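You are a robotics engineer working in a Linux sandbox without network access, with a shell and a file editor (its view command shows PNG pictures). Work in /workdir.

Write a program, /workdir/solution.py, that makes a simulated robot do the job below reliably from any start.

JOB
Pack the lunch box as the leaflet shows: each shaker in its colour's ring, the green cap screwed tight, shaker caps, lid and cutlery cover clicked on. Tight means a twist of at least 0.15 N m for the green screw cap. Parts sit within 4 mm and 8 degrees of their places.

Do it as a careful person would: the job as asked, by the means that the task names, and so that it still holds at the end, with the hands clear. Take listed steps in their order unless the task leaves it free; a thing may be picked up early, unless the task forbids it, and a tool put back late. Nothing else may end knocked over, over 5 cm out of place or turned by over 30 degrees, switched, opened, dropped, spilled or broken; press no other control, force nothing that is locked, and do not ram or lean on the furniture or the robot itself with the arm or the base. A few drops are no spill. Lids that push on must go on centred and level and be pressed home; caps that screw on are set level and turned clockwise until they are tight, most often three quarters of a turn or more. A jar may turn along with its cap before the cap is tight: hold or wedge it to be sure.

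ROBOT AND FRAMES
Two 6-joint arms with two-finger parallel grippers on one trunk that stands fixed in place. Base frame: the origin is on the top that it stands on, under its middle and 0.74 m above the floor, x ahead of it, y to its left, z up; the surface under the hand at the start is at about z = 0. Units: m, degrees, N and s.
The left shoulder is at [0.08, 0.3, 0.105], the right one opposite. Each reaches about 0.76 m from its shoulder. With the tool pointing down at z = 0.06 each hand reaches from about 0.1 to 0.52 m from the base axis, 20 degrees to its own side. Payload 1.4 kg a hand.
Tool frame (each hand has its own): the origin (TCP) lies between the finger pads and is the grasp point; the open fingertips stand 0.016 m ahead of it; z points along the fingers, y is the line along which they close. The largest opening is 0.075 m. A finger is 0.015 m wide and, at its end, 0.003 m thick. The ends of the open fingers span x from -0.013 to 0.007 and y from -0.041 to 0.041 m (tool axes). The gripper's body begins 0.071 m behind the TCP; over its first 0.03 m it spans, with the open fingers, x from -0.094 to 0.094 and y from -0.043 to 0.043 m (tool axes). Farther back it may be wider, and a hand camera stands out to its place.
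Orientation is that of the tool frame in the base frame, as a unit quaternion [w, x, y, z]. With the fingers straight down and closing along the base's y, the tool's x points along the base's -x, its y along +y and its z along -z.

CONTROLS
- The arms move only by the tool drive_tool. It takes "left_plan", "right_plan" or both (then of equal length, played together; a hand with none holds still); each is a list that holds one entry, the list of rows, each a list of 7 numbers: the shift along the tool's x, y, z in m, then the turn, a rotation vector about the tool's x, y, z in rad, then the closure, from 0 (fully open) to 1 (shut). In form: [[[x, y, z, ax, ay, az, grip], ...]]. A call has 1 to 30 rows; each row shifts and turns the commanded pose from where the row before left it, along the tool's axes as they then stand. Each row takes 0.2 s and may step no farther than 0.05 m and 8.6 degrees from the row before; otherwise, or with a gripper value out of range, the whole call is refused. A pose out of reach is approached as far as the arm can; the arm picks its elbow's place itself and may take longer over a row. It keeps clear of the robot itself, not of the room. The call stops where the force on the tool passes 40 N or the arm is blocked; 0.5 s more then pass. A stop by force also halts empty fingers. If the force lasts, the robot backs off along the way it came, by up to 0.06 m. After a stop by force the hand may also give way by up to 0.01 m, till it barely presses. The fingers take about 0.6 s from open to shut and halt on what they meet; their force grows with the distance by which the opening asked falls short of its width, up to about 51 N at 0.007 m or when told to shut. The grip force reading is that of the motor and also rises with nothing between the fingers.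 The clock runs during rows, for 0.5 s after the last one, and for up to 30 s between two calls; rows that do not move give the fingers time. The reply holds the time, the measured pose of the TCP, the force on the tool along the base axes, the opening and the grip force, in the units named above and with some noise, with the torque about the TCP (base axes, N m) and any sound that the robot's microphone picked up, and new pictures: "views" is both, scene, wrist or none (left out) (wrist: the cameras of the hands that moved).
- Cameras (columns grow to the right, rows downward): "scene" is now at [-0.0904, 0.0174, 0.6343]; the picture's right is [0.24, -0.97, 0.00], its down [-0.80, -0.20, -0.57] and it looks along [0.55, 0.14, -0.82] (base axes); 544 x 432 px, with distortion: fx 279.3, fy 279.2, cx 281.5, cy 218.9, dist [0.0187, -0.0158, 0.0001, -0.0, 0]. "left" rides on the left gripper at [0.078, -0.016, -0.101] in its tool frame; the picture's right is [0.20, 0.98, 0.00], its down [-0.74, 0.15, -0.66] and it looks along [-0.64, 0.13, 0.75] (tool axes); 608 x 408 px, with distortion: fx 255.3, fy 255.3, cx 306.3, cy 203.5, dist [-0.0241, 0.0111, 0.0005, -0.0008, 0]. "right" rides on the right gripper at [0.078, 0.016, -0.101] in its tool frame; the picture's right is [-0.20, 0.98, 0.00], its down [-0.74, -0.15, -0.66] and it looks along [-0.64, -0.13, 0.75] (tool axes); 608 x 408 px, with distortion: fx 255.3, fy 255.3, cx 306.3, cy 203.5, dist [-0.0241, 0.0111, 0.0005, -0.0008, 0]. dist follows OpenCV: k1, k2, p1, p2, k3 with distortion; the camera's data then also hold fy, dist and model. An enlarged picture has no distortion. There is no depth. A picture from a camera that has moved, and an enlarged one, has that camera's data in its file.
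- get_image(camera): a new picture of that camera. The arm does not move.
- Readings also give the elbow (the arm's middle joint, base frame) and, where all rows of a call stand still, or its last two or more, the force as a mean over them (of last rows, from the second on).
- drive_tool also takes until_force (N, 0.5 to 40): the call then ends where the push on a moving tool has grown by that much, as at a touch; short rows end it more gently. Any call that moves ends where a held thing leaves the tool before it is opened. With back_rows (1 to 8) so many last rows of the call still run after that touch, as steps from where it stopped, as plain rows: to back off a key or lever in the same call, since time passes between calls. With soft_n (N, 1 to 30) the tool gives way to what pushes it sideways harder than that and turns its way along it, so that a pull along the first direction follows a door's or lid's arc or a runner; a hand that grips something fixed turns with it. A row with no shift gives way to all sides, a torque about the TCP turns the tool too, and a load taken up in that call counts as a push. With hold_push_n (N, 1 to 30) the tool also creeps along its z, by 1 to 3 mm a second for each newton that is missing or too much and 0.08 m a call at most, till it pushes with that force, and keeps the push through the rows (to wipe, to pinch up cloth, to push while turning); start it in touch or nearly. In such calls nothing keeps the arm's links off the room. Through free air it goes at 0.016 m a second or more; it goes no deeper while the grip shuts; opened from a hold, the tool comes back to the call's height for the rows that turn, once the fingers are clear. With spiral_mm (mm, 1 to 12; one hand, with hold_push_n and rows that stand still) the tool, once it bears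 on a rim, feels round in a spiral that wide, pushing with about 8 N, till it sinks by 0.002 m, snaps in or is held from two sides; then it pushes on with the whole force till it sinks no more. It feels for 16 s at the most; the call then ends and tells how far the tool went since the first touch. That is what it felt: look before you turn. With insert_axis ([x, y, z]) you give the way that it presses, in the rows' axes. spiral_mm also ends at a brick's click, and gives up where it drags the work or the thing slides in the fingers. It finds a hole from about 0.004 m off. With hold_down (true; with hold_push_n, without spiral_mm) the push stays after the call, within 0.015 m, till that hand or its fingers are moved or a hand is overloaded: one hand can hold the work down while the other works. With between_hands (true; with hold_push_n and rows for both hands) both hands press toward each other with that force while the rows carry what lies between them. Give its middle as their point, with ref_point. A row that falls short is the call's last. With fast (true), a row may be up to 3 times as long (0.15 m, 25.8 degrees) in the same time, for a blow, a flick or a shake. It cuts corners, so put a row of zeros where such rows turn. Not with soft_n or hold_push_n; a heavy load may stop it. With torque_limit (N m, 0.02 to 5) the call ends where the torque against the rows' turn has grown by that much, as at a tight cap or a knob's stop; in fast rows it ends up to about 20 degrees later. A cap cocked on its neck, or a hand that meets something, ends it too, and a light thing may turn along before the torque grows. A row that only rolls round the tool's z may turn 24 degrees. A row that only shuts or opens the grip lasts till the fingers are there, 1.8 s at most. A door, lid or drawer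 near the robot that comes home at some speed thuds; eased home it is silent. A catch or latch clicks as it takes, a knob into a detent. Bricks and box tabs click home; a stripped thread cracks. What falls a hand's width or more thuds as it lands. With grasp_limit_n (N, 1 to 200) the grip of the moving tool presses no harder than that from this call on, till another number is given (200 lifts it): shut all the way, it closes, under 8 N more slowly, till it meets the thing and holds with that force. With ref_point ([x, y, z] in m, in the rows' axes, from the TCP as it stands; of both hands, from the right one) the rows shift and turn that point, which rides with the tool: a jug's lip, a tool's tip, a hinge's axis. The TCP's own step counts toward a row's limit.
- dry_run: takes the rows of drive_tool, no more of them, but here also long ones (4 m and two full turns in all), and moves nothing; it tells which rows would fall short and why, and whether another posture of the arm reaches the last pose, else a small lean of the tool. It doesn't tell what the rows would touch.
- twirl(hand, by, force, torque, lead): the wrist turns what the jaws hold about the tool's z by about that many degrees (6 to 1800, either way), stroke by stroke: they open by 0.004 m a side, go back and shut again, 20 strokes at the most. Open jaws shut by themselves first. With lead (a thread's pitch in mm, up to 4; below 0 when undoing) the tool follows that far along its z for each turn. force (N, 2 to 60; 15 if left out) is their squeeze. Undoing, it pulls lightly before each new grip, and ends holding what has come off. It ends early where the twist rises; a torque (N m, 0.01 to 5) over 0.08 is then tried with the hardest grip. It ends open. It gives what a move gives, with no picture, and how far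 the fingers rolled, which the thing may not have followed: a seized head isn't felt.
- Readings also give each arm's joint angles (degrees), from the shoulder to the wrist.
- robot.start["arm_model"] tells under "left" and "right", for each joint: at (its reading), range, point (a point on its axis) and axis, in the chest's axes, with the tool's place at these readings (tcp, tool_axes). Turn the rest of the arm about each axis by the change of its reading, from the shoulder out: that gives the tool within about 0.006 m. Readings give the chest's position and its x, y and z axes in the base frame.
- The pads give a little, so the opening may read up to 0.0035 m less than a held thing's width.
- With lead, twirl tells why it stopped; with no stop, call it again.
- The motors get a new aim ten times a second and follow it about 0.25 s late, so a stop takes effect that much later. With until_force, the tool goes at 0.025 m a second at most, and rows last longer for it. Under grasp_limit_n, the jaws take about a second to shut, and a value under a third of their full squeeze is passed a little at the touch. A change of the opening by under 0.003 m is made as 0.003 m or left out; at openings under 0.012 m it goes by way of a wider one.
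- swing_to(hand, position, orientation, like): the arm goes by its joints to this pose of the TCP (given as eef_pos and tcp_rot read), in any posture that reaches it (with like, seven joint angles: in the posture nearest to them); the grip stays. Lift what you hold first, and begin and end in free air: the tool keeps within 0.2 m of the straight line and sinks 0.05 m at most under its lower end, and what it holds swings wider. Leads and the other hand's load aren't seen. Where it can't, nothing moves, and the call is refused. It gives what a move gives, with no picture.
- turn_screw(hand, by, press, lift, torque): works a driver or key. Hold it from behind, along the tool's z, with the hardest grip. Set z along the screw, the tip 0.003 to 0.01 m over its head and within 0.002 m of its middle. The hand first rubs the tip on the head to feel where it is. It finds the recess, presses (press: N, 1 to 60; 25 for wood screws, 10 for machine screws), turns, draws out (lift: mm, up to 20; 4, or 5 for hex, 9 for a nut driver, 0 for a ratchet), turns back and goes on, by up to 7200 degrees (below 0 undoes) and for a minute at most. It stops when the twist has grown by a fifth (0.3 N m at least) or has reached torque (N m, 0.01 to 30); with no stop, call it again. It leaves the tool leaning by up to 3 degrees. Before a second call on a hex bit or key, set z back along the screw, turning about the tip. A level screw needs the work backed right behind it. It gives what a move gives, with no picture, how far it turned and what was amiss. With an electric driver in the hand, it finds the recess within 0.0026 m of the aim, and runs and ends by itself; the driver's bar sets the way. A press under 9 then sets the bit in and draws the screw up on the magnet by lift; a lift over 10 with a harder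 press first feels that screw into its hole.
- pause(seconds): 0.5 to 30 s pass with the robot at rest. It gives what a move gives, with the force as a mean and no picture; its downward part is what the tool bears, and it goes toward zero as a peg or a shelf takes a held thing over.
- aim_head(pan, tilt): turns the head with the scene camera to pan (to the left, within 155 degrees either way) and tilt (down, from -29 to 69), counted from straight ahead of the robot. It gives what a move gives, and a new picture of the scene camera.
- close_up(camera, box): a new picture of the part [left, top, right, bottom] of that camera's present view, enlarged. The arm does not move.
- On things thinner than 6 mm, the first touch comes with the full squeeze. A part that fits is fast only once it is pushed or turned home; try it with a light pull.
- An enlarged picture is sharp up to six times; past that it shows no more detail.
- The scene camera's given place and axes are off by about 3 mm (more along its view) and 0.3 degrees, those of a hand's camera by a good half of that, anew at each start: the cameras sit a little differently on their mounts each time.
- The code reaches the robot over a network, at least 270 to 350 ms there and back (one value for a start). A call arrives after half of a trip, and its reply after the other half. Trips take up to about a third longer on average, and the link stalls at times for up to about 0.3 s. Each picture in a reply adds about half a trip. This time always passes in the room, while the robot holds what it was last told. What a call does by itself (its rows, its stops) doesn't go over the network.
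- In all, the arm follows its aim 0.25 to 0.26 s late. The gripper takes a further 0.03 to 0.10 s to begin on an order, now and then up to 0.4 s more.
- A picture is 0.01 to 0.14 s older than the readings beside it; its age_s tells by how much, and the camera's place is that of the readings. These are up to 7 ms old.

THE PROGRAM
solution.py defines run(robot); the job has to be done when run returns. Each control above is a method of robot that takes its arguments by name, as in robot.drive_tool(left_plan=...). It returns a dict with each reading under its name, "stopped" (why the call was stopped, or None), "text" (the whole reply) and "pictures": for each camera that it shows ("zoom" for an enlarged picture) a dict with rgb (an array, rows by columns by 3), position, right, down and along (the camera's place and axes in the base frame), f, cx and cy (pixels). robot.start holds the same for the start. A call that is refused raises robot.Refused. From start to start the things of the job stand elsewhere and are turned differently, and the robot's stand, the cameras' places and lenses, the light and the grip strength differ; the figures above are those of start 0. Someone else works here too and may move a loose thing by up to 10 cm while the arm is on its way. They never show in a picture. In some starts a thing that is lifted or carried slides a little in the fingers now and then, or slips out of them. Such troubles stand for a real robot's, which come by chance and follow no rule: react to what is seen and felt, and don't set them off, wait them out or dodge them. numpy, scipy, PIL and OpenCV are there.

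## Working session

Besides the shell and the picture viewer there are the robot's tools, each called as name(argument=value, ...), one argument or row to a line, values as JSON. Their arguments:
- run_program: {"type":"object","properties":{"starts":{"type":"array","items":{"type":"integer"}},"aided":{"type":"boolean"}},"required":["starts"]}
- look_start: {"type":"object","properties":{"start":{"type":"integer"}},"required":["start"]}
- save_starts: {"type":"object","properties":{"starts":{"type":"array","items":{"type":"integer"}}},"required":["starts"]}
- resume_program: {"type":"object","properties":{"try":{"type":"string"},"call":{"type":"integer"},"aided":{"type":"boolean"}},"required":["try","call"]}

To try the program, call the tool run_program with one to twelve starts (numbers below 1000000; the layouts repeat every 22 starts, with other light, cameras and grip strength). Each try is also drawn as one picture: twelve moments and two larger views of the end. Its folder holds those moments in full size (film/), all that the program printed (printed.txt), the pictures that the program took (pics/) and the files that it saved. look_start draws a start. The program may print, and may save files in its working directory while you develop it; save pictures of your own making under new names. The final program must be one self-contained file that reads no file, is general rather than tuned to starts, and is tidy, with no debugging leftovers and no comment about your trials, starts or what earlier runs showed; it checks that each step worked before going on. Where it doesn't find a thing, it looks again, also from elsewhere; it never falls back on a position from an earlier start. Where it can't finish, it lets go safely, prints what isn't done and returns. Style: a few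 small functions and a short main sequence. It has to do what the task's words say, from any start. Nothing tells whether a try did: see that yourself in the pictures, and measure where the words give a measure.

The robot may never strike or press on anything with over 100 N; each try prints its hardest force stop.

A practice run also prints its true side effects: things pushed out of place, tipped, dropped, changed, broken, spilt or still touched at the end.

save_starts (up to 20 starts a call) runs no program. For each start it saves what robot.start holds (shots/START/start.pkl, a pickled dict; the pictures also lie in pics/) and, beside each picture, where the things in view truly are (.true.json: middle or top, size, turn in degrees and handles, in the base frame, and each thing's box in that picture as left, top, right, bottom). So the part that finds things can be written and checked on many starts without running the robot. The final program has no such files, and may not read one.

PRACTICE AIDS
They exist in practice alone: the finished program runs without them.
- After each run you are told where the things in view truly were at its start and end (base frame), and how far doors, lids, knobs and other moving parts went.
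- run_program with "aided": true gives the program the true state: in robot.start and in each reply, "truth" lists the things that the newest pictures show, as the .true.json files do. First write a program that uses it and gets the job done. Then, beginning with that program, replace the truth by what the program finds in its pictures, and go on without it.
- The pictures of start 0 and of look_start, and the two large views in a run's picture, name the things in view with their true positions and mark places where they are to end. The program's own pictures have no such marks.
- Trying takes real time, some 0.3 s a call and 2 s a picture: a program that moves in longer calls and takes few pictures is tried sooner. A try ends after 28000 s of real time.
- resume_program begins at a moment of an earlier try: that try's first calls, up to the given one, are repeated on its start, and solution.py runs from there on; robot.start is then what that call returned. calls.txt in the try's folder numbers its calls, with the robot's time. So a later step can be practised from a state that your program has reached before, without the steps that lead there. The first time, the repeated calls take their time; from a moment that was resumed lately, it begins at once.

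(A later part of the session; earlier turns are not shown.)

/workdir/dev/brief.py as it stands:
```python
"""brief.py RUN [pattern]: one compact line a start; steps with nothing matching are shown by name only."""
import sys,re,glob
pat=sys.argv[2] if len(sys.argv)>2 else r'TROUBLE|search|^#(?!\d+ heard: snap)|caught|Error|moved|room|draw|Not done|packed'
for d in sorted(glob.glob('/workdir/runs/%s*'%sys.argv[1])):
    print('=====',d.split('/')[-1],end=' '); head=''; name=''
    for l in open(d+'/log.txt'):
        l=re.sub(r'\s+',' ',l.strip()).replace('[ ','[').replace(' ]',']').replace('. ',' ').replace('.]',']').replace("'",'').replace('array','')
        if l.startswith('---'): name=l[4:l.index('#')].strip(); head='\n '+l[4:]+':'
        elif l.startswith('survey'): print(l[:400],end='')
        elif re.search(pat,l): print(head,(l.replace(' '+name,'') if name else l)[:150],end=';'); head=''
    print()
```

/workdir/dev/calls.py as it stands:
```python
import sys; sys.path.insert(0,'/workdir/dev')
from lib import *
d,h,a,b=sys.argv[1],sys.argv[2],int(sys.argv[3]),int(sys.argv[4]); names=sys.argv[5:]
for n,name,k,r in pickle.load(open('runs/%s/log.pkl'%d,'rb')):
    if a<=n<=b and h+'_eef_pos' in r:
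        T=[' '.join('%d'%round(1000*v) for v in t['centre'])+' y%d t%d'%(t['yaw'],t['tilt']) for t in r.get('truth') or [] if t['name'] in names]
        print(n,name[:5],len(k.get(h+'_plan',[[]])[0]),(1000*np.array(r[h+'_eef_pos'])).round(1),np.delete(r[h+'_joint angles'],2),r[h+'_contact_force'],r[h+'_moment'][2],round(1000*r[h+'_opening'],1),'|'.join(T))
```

run_program(
  starts=[22,24,26,27,35,38],
  aided=true,
)

```text
start 22: the program ran to its end; ended at 1881 s after 800 calls; force stops 0; side effects: none; picture: runs/021_start22/film.png
truly, at the start (base frame, m): lunch box middle [0.305, 0.249, 0.021], turned -97.0 degrees; long divider middle [0.486, 0.246, 0.024], turned -85.0 degrees; short divider middle [0.442, 0.242, 0.024], turned -85.0 degrees; ice pack middle [0.428, -0.124, 0.018], turned -92.0 degrees; frittata square middle [0.173, 0.139, 0.015], turned 85.0 degrees; frittata square middle [0.542, -0.154, 0.015], turned -13.0 degrees; orange tomato middle [0.558, -0.073, 0.012], turned -99.0 degrees; orange tomato middle [0.595, -0.019, 0.012], turned -143.0 degrees; orange tomato middle [0.414, 0.068, 0.018], turned 116.0 degrees; dressing pot middle [0.128, -0.135, 0.022], turned -170.0 degrees; salt shaker middle [0.121, 0.18, 0.022], turned -119.0 degrees; pepper shaker middle [0.278, 0.008, 0.022], turned 177.0 degrees; travel fork middle [0.421, 0.471, 0.016], turned -118.0 degrees; travel spoon middle [0.468, 0.446, 0.016], turned -118.0 degrees; green screw cap middle [0.248, -0.052, 0.008], turned 171.0 degrees; white shaker cap middle [0.099, 0.098, 0.006], turned -153.0 degrees
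truly, at the end (base frame, m): lunch box middle [0.304, 0.25, 0.021], turned -97.0 degrees; travel fork middle [0.293, 0.251, 0.063], turned -97.0 degrees; travel spoon middle [0.318, 0.247, 0.063], turned -97.0 degrees; lunch box lid middle [0.304, 0.25, 0.054], turned 83.0 degrees; cutlery cover middle [0.471, 0.671, 0.011], turned -72.0 degrees; cutlery rest middle [0.445, 0.461, 0.006], turned -118.0 degrees; basil tin middle [0.29, 0.945, 0.009], turned 4.0 degrees; frittata wedge middle [0.272, -0.38, 0.025], turned 0.0 degrees; serving platter middle [0.365, -0.59, 0.008], turned -90.0 degrees; pepper tin middle [0.16, 0.945, 0.009], turned 4.0 degrees; divider holder middle [0.463, 0.244, 0.009], turned -84.0 degrees; frittata wedge middle [0.272, -0.3, 0.025], turned 0.0 degrees; frittata wedge middle [0.404, -0.38, 0.025], turned 180.0 degrees
ld)
    ~~~~^^^^^^^^^^^^^^^^^^^
  File "/workdir/src/l_moves.py", line 158, in take
    arm.grip(0, part.kind.force)
    ~~~~~~~~^^^^^^^^^^^^^^^^^^^^
  File "/workdir/src/g_arm.py", line 163, in grip
    self.command([self.aim] * 2)
    ~~~~~~~~~~~~^^^^^^^^^^^^^^^^
  File "/workdir/src/g_arm.py", line 95, in command
    reply = self.robot.drive_tool(**{self.hand + '_plan': [rows[first:first + 30]]}, grasp_limit_n=self.squeeze)
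  File "/workdir/dev/harness.py", line 26, in f
    if s.n>s.cap: raise KeyboardInterrupt('cap')
                  ^^^^^^^^^^^^^^^^^^^^^^^^^^^^^^
KeyboardInterrupt: cap

calls 801 t 1880.7 cpu 108 MB 297

start 24: the program ran to its end; ended at 574 s after 270 calls; force stops 0; side effects: none; picture: runs/021_start24/film.png
truly, at the start (base frame, m): lunch box middle [0.235, 0.328, 0.021], turned 179.0 degrees; long divider middle [0.453, 0.25, 0.024], turned -94.0 degrees; short divider middle [0.409, 0.253, 0.024], turned -94.0 degrees; ice pack middle [0.256, 0.108, 0.018], turned -172.0 degrees; frittata square middle [0.41, 0.077, 0.021], turned 55.0 degrees; frittata square middle [0.448, -0.128, 0.015], turned -24.0 degrees; orange tomato middle [0.301, -0.075, 0.012], turned 170.0 degrees; orange tomato middle [0.41, -0.034, 0.018], turned 26.0 degrees; orange tomato middle [0.228, -0.035, 0.012], turned -118.0 degrees; dressing pot middle [0.104, -0.038, 0.022], turned -5.0 degrees; salt shaker middle [0.18, 0.171, 0.022], turned 127.0 degrees; pepper shaker middle [0.335, 0.188, 0.022], turned -166.0 degrees; travel fork middle [0.374, 0.486, 0.016], turned -54.0 degrees; travel spoon middle [0.416, 0.517, 0.016], turned -54.0 degrees; green screw cap middle [0.304, 0.027, 0.008], turned -95.0 degrees; white shaker cap middle [0.09, 0.139, 0.006], turned 111.0 degrees
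truly, at the end (base frame, m): lunch box middle [0.278, 0.322, 0.021], turned 89.0 degrees; short divider middle [0.401, 0.266, 0.02], turned -92.0 degrees; ice pack middle [0.256, 0.108, 0.018], turned -172.0 degrees; frittata square middle [0.41, 0.077, 0.021], turned 55.0 degrees; frittata square middle [0.448, -0.128, 0.015], turned -24.0 degrees; orange tomato middle [0.301, -0.075, 0.012], turned 170.0 degrees; orange tomato middle [0.41, -0.034, 0.018], turned 26.0 degrees; orange tomato middle [0.228, -0.035, 0.012], turned -118.0 degrees; dressing pot middle [0.104, -0.038, 0.022], turned -5.0 degrees; salt shaker middle [0.18, 0.171, 0.022], turned 127.0 degrees; pepper shaker middle [0.335, 0.188, 0.022], turned -166.0 degrees; green screw cap middle [0.304, 0.027, 0.008], turned -95.0 degrees; white shaker cap middle [0.09, 0.139, 0.006], turned 111.0 degrees; black shaker cap middle [0.169, 0.025, 0.006], turned 146.0 degrees; frittata wedge middle [0.272, -0.38, 0.025], turned 0.0 degrees; serving platter middle [0.365, -0.59, 0.008], turned -90.0 degrees
calls 270 t 573.5 cpu 50 MB 280

start 26: the program ran to its end; ended at 742 s after 335 calls; force stops 0; side effects: none; picture: runs/021_start26/film.png
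truly, at the start (base frame, m): lunch box middle [0.323, -0.131, 0.021], turned -89.0 degrees; long divider middle [0.481, -0.174, 0.024], turned -83.0 degrees; short divider middle [0.437, -0.179, 0.024], turned -83.0 degrees; ice pack middle [0.291, -0.365, 0.018], turned -176.0 degrees; frittata square middle [0.414, -0.292, 0.019], turned 11.0 degrees; frittata square middle [0.343, -0.516, 0.015], turned -14.0 degrees; orange tomato middle [0.406, -0.363, 0.018], turned 130.0 degrees; orange tomato middle [0.309, -0.305, 0.012], turned -150.0 degrees; orange tomato middle [0.55, -0.412, 0.012], turned 149.0 degrees; dressing pot middle [0.104, -0.026, 0.022], turned 83.0 degrees; salt shaker middle [0.082, -0.518, 0.022], turned -61.0 degrees; pepper shaker middle [0.246, -0.465, 0.022], turned 57.0 degrees; travel fork middle [0.421, 0.079, 0.016], turned -92.0 degrees; travel spoon middle [0.474, 0.077, 0.016], turned -92.0 degrees; green screw cap middle [0.146, -0.41, 0.008], turned -77.0 degrees; white shaker cap middle [0.528, -0.525, 0.006], turned -170.0 degrees
truly, at the end (base frame, m): lunch box middle [0.323, -0.131, 0.021], turned -89.0 degrees; long divider middle [0.323, -0.131, 0.022], turned -89.0 degrees; short divider middle [0.323, -0.13, 0.022], turned -179.0 degrees; ice pack middle [0.357, -0.075, 0.022], turned -89.0 degrees; frittata square middle [0.285, -0.05, 0.019], turned 88.0 degrees; frittata square middle [0.286, -0.102, 0.019], turned 90.0 degrees; orange tomato middle [0.287, -0.187, 0.016], turned -139.0 degrees; orange tomato middle [0.289, -0.22, 0.016], turned -59.0 degrees; orange tomato middle [0.288, -0.153, 0.016], turned -179.0 degrees; dressing pot middle [0.104, -0.026, 0.022], turned 83.0 degrees; salt shaker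 middle [0.082, -0.518, 0.022], turned -61.0 degrees; pepper shaker middle [0.36, -0.226, 0.026], turned -166.0 degrees; travel fork middle [0.421, 0.079, 0.016], turned -92.0 degrees; travel spoon middle [0.474, 0.077, 0.016], turned -92.0 degrees; green screw cap middle [0.146, -0.41, 0.008], turned -77.0 degrees; black shaker cap middle [0.132, -0.22, 0.006], turned -168.0 degrees
calls 335 t 741.6 cpu 84 MB 285

start 27: the program ran to its end; ended at 1475 s after 677 calls; force stops 0; side effects: none; picture: runs/021_start27/film.png
truly, at the start (base frame, m): lunch box middle [0.243, 0.207, 0.021], turned 177.0 degrees; long divider middle [0.453, 0.167, 0.024], turned -108.0 degrees; short divider middle [0.411, 0.181, 0.024], turned -108.0 degrees; ice pack middle [0.181, -0.206, 0.018], turned 17.0 degrees; frittata square middle [0.39, -0.093, 0.021], turned -72.0 degrees; frittata square middle [0.28, 0.02, 0.015], turned -88.0 degrees; orange tomato middle [0.331, -0.074, 0.012], turned 92.0 degrees; orange tomato middle [0.322, -0.122, 0.012], turned -72.0 degrees; orange tomato middle [0.105, -0.084, 0.012], turned 172.0 degrees; dressing pot middle [0.35, -0.192, 0.022], turned 160.0 degrees; salt shaker middle [0.226, 0.005, 0.022], turned 175.0 degrees; pepper shaker middle [0.245, -0.049, 0.022], turned -59.0 degrees; travel fork middle [0.352, 0.407, 0.016], turned -122.0 degrees; travel spoon middle [0.396, 0.379, 0.016], turned -122.0 degrees; green screw cap middle [0.356, 0.049, 0.008], turned 171.0 degrees; white shaker cap middle [0.434, -0.218, 0.006], turned 10.0 degrees
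truly, at the end (base frame, m): lunch box middle [0.247, 0.161, 0.021], turned -137.0 degrees; travel fork middle [0.24, 0.17, 0.063], turned -137.0 degrees; travel spoon middle [0.257, 0.151, 0.063], turned -138.0 degrees; lunch box lid middle [0.247, 0.161, 0.054], turned 43.0 degrees; cutlery cover middle [0.247, 0.161, 0.077], turned 43.0 degrees; frittata wedge middle [0.272, -0.48, 0.025], turned 0.0 degrees; frittata wedge middle [0.272, -0.4, 0.025], turned 0.0 degrees; frittata wedge middle [0.404, -0.48, 0.025], turned 180.0 degrees; frittata wedge middle [0.272, -0.32, 0.025], turned 0.0 degrees; frittata board middle [0.338, -0.4, 0.006], turned -90.0 degrees; serving platter middle [0.365, -0.69, 0.008], turned -90.0 degrees; frittata wedge middle [0.404, -0.4, 0.025], turned 180.0 degrees; pepper tin middle [0.16, 0.845, 0.009], turned 4.0 degrees; cutlery rest middle [0.375, 0.395, 0.006], turned -122.0 degrees
calls 677 t 1475.3 cpu 94 MB 291

start 35: the program ran to its end; ended at 1795 s after 797 calls; force stops 0; side effects: none; picture: runs/021_start35/film.png
truly, at the start (base frame, m): lunch box middle [0.195, 0.459, 0.021], turned -94.0 degrees; long divider middle [0.489, 0.422, 0.024], turned -83.0 degrees; short divider middle [0.445, 0.416, 0.024], turned -83.0 degrees; ice pack middle [0.589, 0.123, 0.018], turned 92.0 degrees; frittata square middle [0.37, 0.3, 0.021], turned -44.0 degrees; frittata square middle [0.403, 0.111, 0.015], turned -163.0 degrees; orange tomato middle [0.319, 0.191, 0.012], turned 17.0 degrees; orange tomato middle [0.39, 0.204, 0.018], turned -67.0 degrees; orange tomato middle [0.229, 0.082, 0.012], turned 163.0 degrees; dressing pot middle [0.256, 0.214, 0.022], turned -126.0 degrees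; salt shaker middle [0.18, 0.051, 0.022], turned 51.0 degrees; pepper shaker middle [0.252, 0.286, 0.022], turned 22.0 degrees; travel fork middle [0.365, 0.674, 0.016], turned -118.0 degrees; travel spoon middle [0.412, 0.65, 0.016], turned -118.0 degrees; green screw cap middle [0.072, 0.13, 0.008], turned -111.0 degrees; white shaker cap middle [0.313, 0.457, 0.006], turned -139.0 degrees
truly, at the end (base frame, m): dressing pot middle [0.256, 0.214, 0.022], turned -126.0 degrees; salt shaker middle [0.18, 0.051, 0.022], turned 51.0 degrees; green screw cap middle [0.072, 0.13, 0.008], turned -111.0 degrees; black shaker cap middle [0.507, 0.057, 0.006], turned -174.0 degrees; tomato dish middle [0.24, -0.665, 0.005], turned -90.0 degrees; serving platter middle [0.365, -0.39, 0.008], turned -90.0 degrees
calls 797 t 1795.1 cpu 105 MB 294

start 38: the program ran to its end; ended at 1194 s after 574 calls; force stops 0; side effects: none; picture: runs/021_start38/film.png
truly, at the start (base frame, m): lunch box middle [0.201, 0.517, 0.021], turned -90.0 degrees; long divider middle [0.369, 0.505, 0.024], turned -90.0 degrees; short divider middle [0.325, 0.505, 0.024], turned -90.0 degrees; ice pack middle [0.205, 0.255, 0.018], turned 4.0 degrees; frittata square middle [0.423, 0.111, 0.015], turned 38.0 degrees; frittata square middle [0.204, 0.17, 0.015], turned 155.0 degrees; orange tomato middle [0.309, 0.356, 0.012], turned 144.0 degrees; orange tomato middle [0.472, 0.286, 0.012], turned 107.0 degrees; orange tomato middle [0.288, 0.209, 0.018], turned 68.0 degrees; salt shaker middle [-0.044, 0.152, 0.022], turned -130.0 degrees; pepper shaker middle [0.013, 0.45, 0.022], turned 163.0 degrees; travel fork middle [0.268, 0.735, 0.016], turned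 -105.0 degrees; travel spoon middle [0.319, 0.722, 0.016], turned -105.0 degrees; green screw cap middle [-0.039, 0.259, 0.008], turned -74.0 degrees; white shaker cap middle [-0.045, 0.422, 0.006], turned 89.0 degrees; black shaker cap middle [0.115, 0.161, 0.006], turned -20.0 degrees
truly, at the end (base frame, m): green screw cap middle [-0.034, 0.264, 0.008], turned -73.0 degrees; tomato dish middle [0.14, -0.615, 0.005], turned -90.0 degrees; serving platter middle [0.265, -0.34, 0.008], turned -90.0 degrees
calls 574 t 1193.3 cpu 102 MB 291
```

```bash
cd /workdir; python3 dev/brief.py 021 | cut -c1-420
```

```text
===== 021_start22 survey (([1.7, 2]), {frittata 1: ([1., -1., -4., -0]), tomato 1: ([0., -0., -4., 0]), tomato 2: ([1., 0., -5., 0]), salt shaker: ([-2., 6., 0., 0]), white cap: ([-4., 0., 0., 0]), fork: ([2., 0., -5., 0])})
 frittata 2 # 179: moved salt shaker 0.26 [2.3 -5 -0 0 0 -0];
 tomato 1 # 250: search box 0.52 538 None; TROUBLE the box is not where it was;
 white cap # 465: search box 0.62 471 [-3.5 2.2 0 1.1 -0.4 -0.3];
 cover # 668: TROUBLE the fingers missed the;
 cover # 690: moved 0.26 [-24.5 -7.4 -0 0.1 0 3.1]; TROUBLE the fingers missed the;
 cover # 708: moved 0.25 [-24.8 -6.7 -0 0.1 -0.1 1.4]; TROUBLE the fingers missed the;
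 cover # 731: search 0.54 433 [-22.6 -4.1 -0.1 0 -0.2 2.1]; TROUBLE the fingers missed the;
 cover # 756: #764 left hand out of reach, approached as far as the arm can: row 15 (row 15: joint 4 at its end (1 is at the shoulder); short by 0.015 m and 2.0 deg; TROUBLE the left arm was stopped: out of reach;
 cover # 765: search 0.48 534 [-26 -3.6 -0.1 0 -0.3 1.1]; TROUBLE the left hand cannot get there with the;
 cover # 774: draw 6.584889916661016 [-30 53 54 41 94 -84] [550 662 50] [-88 -65]; moved 0.23 [-0.3 10.8 0 0 -0.1 -1];
===== 021_start24 survey (([4.6, -3]), {})
 long divider # 79: room [-48 -0 0 0 -0 -90] [106 0] left 0;
 short divider # 123: caught [-2.3 0.1 9.3 0.1 0 0.2]; caught [-1.8 1.6 9 0.2 0.2 -0.3]; caught [-1.2 1.7 7.7 0.1 0 -0.4]; caught [-1.1 1.7 8.4 0.1 0 -0.5]; caught [-2.4 -0.5 8.3 0 0.4 0.5]; caught [5.9 -0.8 11.4 0.4 -1.6 0.3]; TROUBLE the does not go into its place;
 short divider # 235: search 0.43 223 None; TROUBLE the is not where it was;
 short divider # 247: TROUBLE no hand can get at the;
 short divider # 268: TROUBLE no hand can get at the;
 short divider # 268: TROUBLE no hand can get at the;
 short divider # 268: TROUBLE no hand can get at the;
 short divider # 268: TROUBLE no hand can get at the; Not done:, frittata 1, frittata 2, ice pack, tomato 1, tomato 2, tomato 3, pepper shaker, salt shaker, pot, black cap, white cap, green cap, lid, spoo;
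===== 021_start26 survey (([-2.6, -0.6]), {tomato 3: ([98., -58., 6., 0]), pot: ([-6., 3., 0., 0])})
 salt shaker # 286: search 0.56 124 None; TROUBLE the is not where it was;
 salt shaker # 288: search 0.44 141 None; TROUBLE the is not where it was;
 salt shaker # 312: TROUBLE no hand can get at the;
 salt shaker # 333: TROUBLE no hand can get at the;
 salt shaker # 333: TROUBLE no hand can get at the;
 salt shaker # 333: TROUBLE no hand can get at the;
 salt shaker # 333: TROUBLE no hand can get at the; Not done:, pot, black cap, white cap, green cap, lid, spoon, fork, cover;
===== 021_start27 survey (([-2.9, 4.7]), {black cap: ([-4., 6., -0., 0]), spoon: ([-1., 4., -4., 0])})
 long divider # 81: room [-12 48 -0 0 -0 50] [87 0] left 0;
 black cap # 385: search 0.48 90 None; TROUBLE the is not where it was;
 cover # 640: The lunch box is packed.;
===== 021_start35 survey (([2.3, 2.2]), {ice pack: ([28., -21., 0., -89])})
 long divider # 80: room [-60 -36 -1 -0 0 50] [70 0] left 0;
 frittata 1 # 155: #164 STOP stopped in row 5 (left hand): the held thing left the tool; the commanded pose is now the measured one; TROUBLE the left arm was stopped: stopped in row 5 (left hand): the held thing left the tool; the commanded pose is now the measured one;
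 ice pack # 242: moved 0.3 [-57 1.9 -0 -0 -0 -0.9]; search 0.38 412 None; TROUBLE the is not where it was;
 pepper shaker # 388: search box 0.64 410 None; TROUBLE the box is not where it was;
 pepper shaker # 399: TROUBLE the does not sit right;
 pepper shaker # 453: search 0.43 94 None; TROUBLE the is not where it was;
 pepper shaker # 455: TROUBLE not found:;
 pepper shaker # 540: TROUBLE not found:;
 pepper shaker # 625: TROUBLE not found:;
 pepper shaker # 710: TROUBLE not found:; Not done:, salt shaker, pot, black cap, white cap, green cap, lid, spoon, fork, cover;
===== 021_start38 survey (([7.85, 2.25]), {cover: ([4., -5., -0., -1]), salt shaker: ([-9., -2., 0., 0]), pepper shaker: MISSING, green cap: ([-7., -1., 0., 0]), white cap: ([429., 1., 0., 0]), black cap: ([-5., -0., 0., 0])})
 frittata 1 # 173: TROUBLE the fingers missed the;
 frittata 1 # 182: moved 0.0 [66.4 -46.6 -0.4 0.3 -1.1 2.8];
 white cap # 409: search 0.02 77 None; TROUBLE the is not where it was;
 green cap # 458: search 0.56 160 [2.9 0.3 0 -0 -0 0]; TROUBLE the left hand cannot get there with the;
 green cap # 461: search 0.53 157 [1.2 2.7 -0.9 0 0 0]; #473 left hand out of reach, approached as far as the arm can: row 8 (row 8: the arm would meet the robots body; short by 0.004 m and 2.0 degrees); TROUBLE the left arm was stopped: out of reach;
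 green cap # 474: #491 left hand out of reach, approached as far as the arm can: row 8 (row 8: the arm would meet the robots body; short by 0.004 m and 2.0 degrees); TROUBLE the left arm was stopped: out of reach;
 green cap # 492: #509 left hand out of reach, approached as far as the arm can: row 8 (row 8: the arm would meet the robots body; short by 0.004 m and 2.0 degrees); TROUBLE the left arm was stopped: out of reach;
 green cap # 510: #527 left hand out of reach, approached as far as the arm can: row 8 (row 8: the arm would meet the robots body; short by 0.004 m and 2.0 degrees); TROUBLE the left arm was stopped: out of reach;
 green cap # 528: #545 left hand out of reach, approached as far as the arm can: row 15 (row 15: the arm would meet the robots body; short by 0.003 m and 2.0 degrees); TROUBLE the left arm was stopped: out of reach;
 green cap # 546: #563 left hand out of reach, approached as far as the arm can: row 16 (row 16: the arm would meet the robots body; short by 0.014 m and 8.0 degrees); TROUBLE the left arm was stopped: out of reach; Not done:, lid, spoon, fork, cover;
```

```bash
cd /workdir; L(){ awk "/--- $2/{c++} c>=1" runs/$1/log.txt | sed 's/  */ /g' | grep -v "blur\| at \[" | head -${3:-40} | cut -c1-160; }; declare -f L > dev/sh.sh; L 021_start22 cover 22;  python3 dev/calls.py 021_start22 left 678 690 'cutlery cover' | cut -c1-170; L 021_start27 cover 30 | tail -12
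```

```text
--- cover # 668
 locate lid 0.9 1040 [ 0.1 -3.5 0. 0.2 -0.1 0.2]
 verify spoon 0.72 200 [ 1. 0.6 0.8 0.5 -1. -1.3]
 verify fork 0.97 191 [ 0.1 1. -0.2 -0. 0.5 0. ]
plan cover 21.1 ('left', 45.14) [200. 60. 30.] 13.0 0.0
 locate cover 0.87 535 [ 2.6 -0.9 -7.1 -0.1 -0. -0.2]
 locate cover 0.96 501 [ 0.4 0. -1.9 -0. -0. 0.2]
 grasp cover [-5.5 -0.2 4.1 -0.7 -1.9 0.1] opening 0.0 50
TROUBLE the fingers missed the cover
--- cover # 690
 locate lid 0.9 1042 [ 0.1 -3.4 -0. 0.2 -0.1 0.2]
 verify spoon 0.72 200 [ 1. 0.7 0.8 1.4 -1.1 -1.3]
 verify fork 0.94 191 [ 0.5 0.9 -0.1 0.3 1.1 0.4]
plan cover 41.2 ('left', 45.14) [200. 60. 30.] 33.2 0.0
 moved cover 0.26 [-24.5 -7.4 -0. 0.1 0. 3.1]
 locate cover 0.96 515 [ 0. -0.2 0.1 -0.1 0. -0. ]
 locate cover 0.96 501 [-0.3 -0.2 0.2 -0. 0. 0.2]
 grasp cover [-6. -0. 4.2 -0.6 -1.2 0. ] opening 0.0 50
TROUBLE the fingers missed the cover
--- cover # 708
 locate lid 0.89 1041 [ 0.1 -3.4 -0. 0.2 -0.1 0.2]
 verify spoon 0.77 197 [ 1. 0.8 0.8 2. -1.1 -1.3]
678 drive 11 [599.  628.7  51.8] [-31.3  57.3  45.   34.3  84.  -24.7] [0.8, 0.3, 1.8] -0.03 61.9 
679 drive 7 [598.6 630.3  50.5] [-31.4  57.1  45.7  33.5  84.  -24.8] [0.2, 0.2, 1.5] -0.04 61.9 
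680 drive 7 [599.3 629.8  49.3] [-31.4  57.6  45.   33.9  83.9 -24.8] [0.2, 0.7, 1.9] -0.04 61.9 
681 drive 7 [598.8 629.7  50.4] [-31.4  57.7  44.3  34.7  83.9 -25. ] [-0.2, 1.6, 1.9] -0.02 61.9 
682 drive 7 [597.6 630.2  47.4] [-31.5  57.4  45.6  33.7  84.  -24.8] [0.0, 0.6, 1.8] -0.03 61.9 
684 drive 4 [598.5 630.7  23.6] [-31.5  57.7  50.7  28.   84.1 -24.6] [0.8, 0.3, 1.1] -0.01 61.9 
685 drive 5 [602.7 632.7  23.2] [-31.4  57.7  51.6  25.8  84.1 -24.5] [0.4, 0.6, 2.7] 0.0 61.9 
686 drive 2 [604.3 633.5  23.3] [-31.4  57.6  52.1  24.6  84.1 -24.5] [1.1, 0.5, 3.3] 0.0 61.9 
687 drive 2 [605.2 633.9  22.8] [-31.4  57.6  52.4  24.1  84.1 -24.5] [1.2, 0.7, 2.8] -0.03 61.9 
688 drive 2 [604.8 632.4  17.4] [-31.2  57.9  52.7  23.8  84.3 -24.4] [0.2, 1.0, 3.5] -0.06 0.0 
689 drive 2 [612.2 636.7  23.4] [-31.2  57.9  52.8  21.2  84.5 -24.1] [2.1, 1.5, 4.1] -0.04 71.7 
690 drive 5 [597.9 627.4  34.6] [-31.2  58.1  46.8  32.7  84.5 -24.1] [-0.7, -0.1, -1.4] 0.01 71.7 
 locate cover 0.97 464 [-0.3 -0.1 0.1 -0. 0.1 0. ]
 grasp cover [-0.2 -0.7 0.1 -0.5 0.4 -0.2] opening 49.0 50
 in hand cover 0.96 483 [ 1.5 0.2 2.1 0. -0.1 -0. ]
 locate lid 0.9 380 [-0.3 -0.4 0. -0. 0.1 0.3]
 down [ 0.1 -0.4 1. -0.3 0.2 0.1]
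 press 5 [ 0.1 -0.8 0.4 -0.4 0.1 0.2]
 press 12 [ 0.5 -1. -0.2 -0.5 0.1 0.2]
#673 heard: snap
 press 18 [ 0.1 -1.8 -1.7 -0.7 0.1 0.4]
 TRUE None
== checkpoint cover call 676 t 1469.5 cpu 94
The lunch box is packed.
```

```bash
cd /workdir; grep -h "cover" runs/021_start27/log.txt | sed 's/  */ /g' | head -5; head -6 runs/021_start22/log.txt | sed 's/  */ /g'; tail -32 runs/021_start22/log.txt | head -8 | sed 's/  */ /g'; ls runs/021_start22/fits | grep cover | head -3;  python3 dev/mont.py 2 0.6 $(ls runs/021_start22/fits/*cover* | head -4);  python3 dev/calls.py 021_start22 left 780 800 'cutlery cover' | cut -c1-170
```

```text
--- cover # 640
plan cover 0.7 ('left', 12.0) None 0.7 0.0
 blur cover 0.62
 locate cover 0.97 466 [ 0.6 -0.5 0.9 -0. 0.1 0.2]
 locate cover 0.97 464 [-0.3 -0.1 0.1 -0. 0.1 0. ]
left fingers 0.54 [-1.4 -0.4 -0.1]
left 62 0.55 [-12.55 3.45 6.72 -0.04 1.13 -0.17 -4.44 -0.52 -0.8 0.06 0.17 0.28 -0.3 -2.94 -0.01 -0.51 0.01]
left 69 0.45 [-13.37 3.26 3.84 -0.18 0.96 -0.3 -4.16 -0.6 -0.85 0.04 0.13 0.36 -0.46 -3.23 -0.05 -0.4 0.01]
right fingers 0.53 [ 1.2 1.4 -0.5]
right 58 0.6 [ 1.57 -4.82 -0.17 -0.14 0.04 -0.11 -0.89 -0.52 5.36 0.04 0.24 0.42 0.26 -0.98 -0.13 -0.27 0.01]
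right 59 0.45 [ 1.27 -5.15 -0.71 -0.16 0.11 -0.23 -0.8 -0.55 5.39 0.03 0.25 0.23 0.4 -0.94 -0.08 -0.17 0.01]
plan cover 5.5 ('left', 35.0) None 5.5 0.0
 blur cover 0.81
 locate cover 0.98 509 [-0.3 0.3 0.3 -0.1 0.1 -0. ]
 locate cover 0.98 509 [ 0.1 -0. 0.1 -0. 0.1 0.1]
Traceback (most recent call last):
 File "/workdir/dev/harness.py", line 66, in run
 try: fn(R)
 ~~^^^
677_2_cover.jpg
677_3_cover.jpg
683_4_cover.jpg
780 drive 0 [-346.1  580.7  134. ] [-145.2   49.4   31.4   79.2   90.5    0.4] [3.0, -1.6, -1.5] -0.04 75.1 
781 drive 21 [127.8 564.4 334.7] [-75.3 -15.6  75.6  74.2  90.9   0.9] [0.7, 1.3, 2.7] -0.02 75.1 
782 drive 25 [551.5 655.4  54.9] [-30.5  52.2  53.8  41.4  94.6 -84.2] [0.9, 0.0, 2.3] -0.04 75.1 
784 drive 2 [551.6 655.6  52.8] [-30.5  52.4  53.9  41.2  94.7 -83.9] [0.1, -0.6, 0.6] -0.01 0.0 
785 drive 6 [549.  651.8  49.7] [-30.2  51.5  56.2  40.1  94.9 -83.4] [1.0, 1.0, 1.0] -0.03 0.0 
786 drive 9 [551.  651.7  17. ] [-30.1  53.3  60.5  34.1  95.2 -83.3] [0.3, 1.3, 2.4] -0.04 0.0 
787 drive 3 [550.3 650.7  13.6] [-30.1  53.4  60.8  33.9  95.  -83.1] [-1.9, -0.7, 6.7] -0.03 0.0 
788 drive 19 [468.4 589.7  12.9] [-28.5  30.1 102.2  14.6  95.7 -82.2] [2.9, 2.9, 4.8] -0.07 0.0 
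789 drive 2 [469.  591.2  14. ] [-28.5  30.1 102.2  14.3  96.  -82.4] [0.3, 0.2, 2.4] -0.01 0.0 
790 drive 5 [466.2 590.2  49.2] [-28.6  26.4  98.8  21.7  96.  -82.4] [-1.0, -0.1, -2.1] -0.03 0.0 
791 drive 6 [466.3 589.9  55. ] [-28.5  25.9  98.2  22.7  96.  -82.1] [0.0, 1.1, 1.3] -0.05 0.0 
793 drive 20 [472.1 658.6  51.9] [-43.7  46.9  57.9  46.1  75.8 -21.5] [-0.3, 1.5, 1.3] -0.03 75.1 
795 drive 7 [471.7 658.4  51.9] [-43.6  46.7  58.2  45.9  76.1 -21.2] [-0.1, 1.5, 1.2] 0.0 67.0 
796 drive 7 [474.7 658.9  54.3] [-43.4  47.5  56.3  46.9  76.3 -21.1] [-1.6, 2.0, 1.1] -0.02 67.0 
797 drive 7 [472.6 657.6  49.6] [-43.5  47.2  57.9  46.   76.2 -21.2] [0.1, 0.0, 1.4] 0.0 67.0 
799 drive 4 [473.  657.1  24.3] [-43.3  48.   62.2  41.2  76.4 -21. ] [0.4, -0.3, 0.4] -0.02 67.0 
800 drive 2 [473.7 657.5  21.8] [-43.3  47.9  62.8  40.3  76.4 -21. ] [0.1, 1.0, 1.7] -0.02 67.0 
```

View /workdir/tmp/a.png

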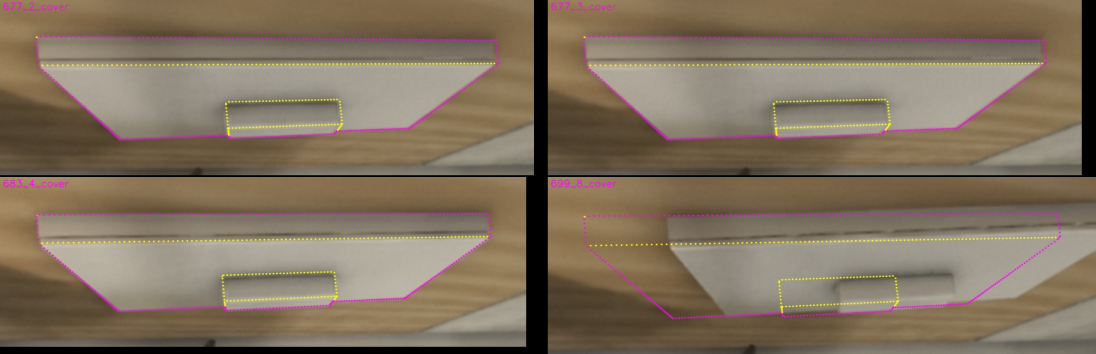

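```bash
cd /workdir; ls; ls src dev tmp | head -120; wc -l src/*
```

```text
dev
pics
runs
shots
solution.py
src
start0
tmp
dev:
__pycache__
at.py
brief.py
calls.py
ed.py
harness.py
held.py
kin.py
lib.py
mont.py
rect.py
sh.sh
sv.py
top.py
util.py
x.py

src:
a_geometry.py
b_solids.py
c_parts.py
d_fit.py
e_kin.py
f_search.py
g_arm.py
h_scene.py
i_route.py
j_calibrate.py
k_plan.py
l_moves.py
m_job.py

tmp:
a.png
an1.py
an2.py
b.png
boxpose.npy
c1.py
c6.png
c9.png
c_parts_param.py
cal.pkl
cr.py
d1.txt
d2.txt
dry.py
f1.py
f2.py
f3.py
fits
fr1.py
g1.py
g2.py
g3.py
g4.py
k1.py
k2.py
k3.py
k4.py
k5.py
kin0.py
l1.py
l1.txt
l2.py
l3.py
l4.py
l5.py
lag1.py
lag2.py
lag3.py
lag4.py
lag5.py
lag6.py
lag7.py
lagD.pkl
layout1.pkl
layout12.pkl
layout13.pkl
layout14.pkl
layout16.pkl
layout18.pkl
layout2.pkl
layout3.pkl
layout5.pkl
layout6.pkl
layout7.pkl
layout9.pkl
lf23.png
lf24.png
lf28.png
lf30.png
lf34.png
lf35.png
log.txt
m0.png
m1.png
m1.py
o1.py
p1.py
p1.txt
p2.py
pf.py
plan.py
pred.pkl
r1.py
r2.py
s1.py
s2.py
self.py
self2.py
show.py
src_019
src_020
st.py
t1.py
tints.pkl
tr.py
v1.py
   66 src/a_geometry.py
  117 src/b_solids.py
  107 src/c_parts.py
  199 src/d_fit.py
   95 src/e_kin.py
   68 src/f_search.py
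  180 src/g_arm.py
  123 src/h_scene.py
  103 src/i_route.py
  104 src/j_calibrate.py
   92 src/k_plan.py
  398 src/l_moves.py
  116 src/m_job.py
 1768 total
```

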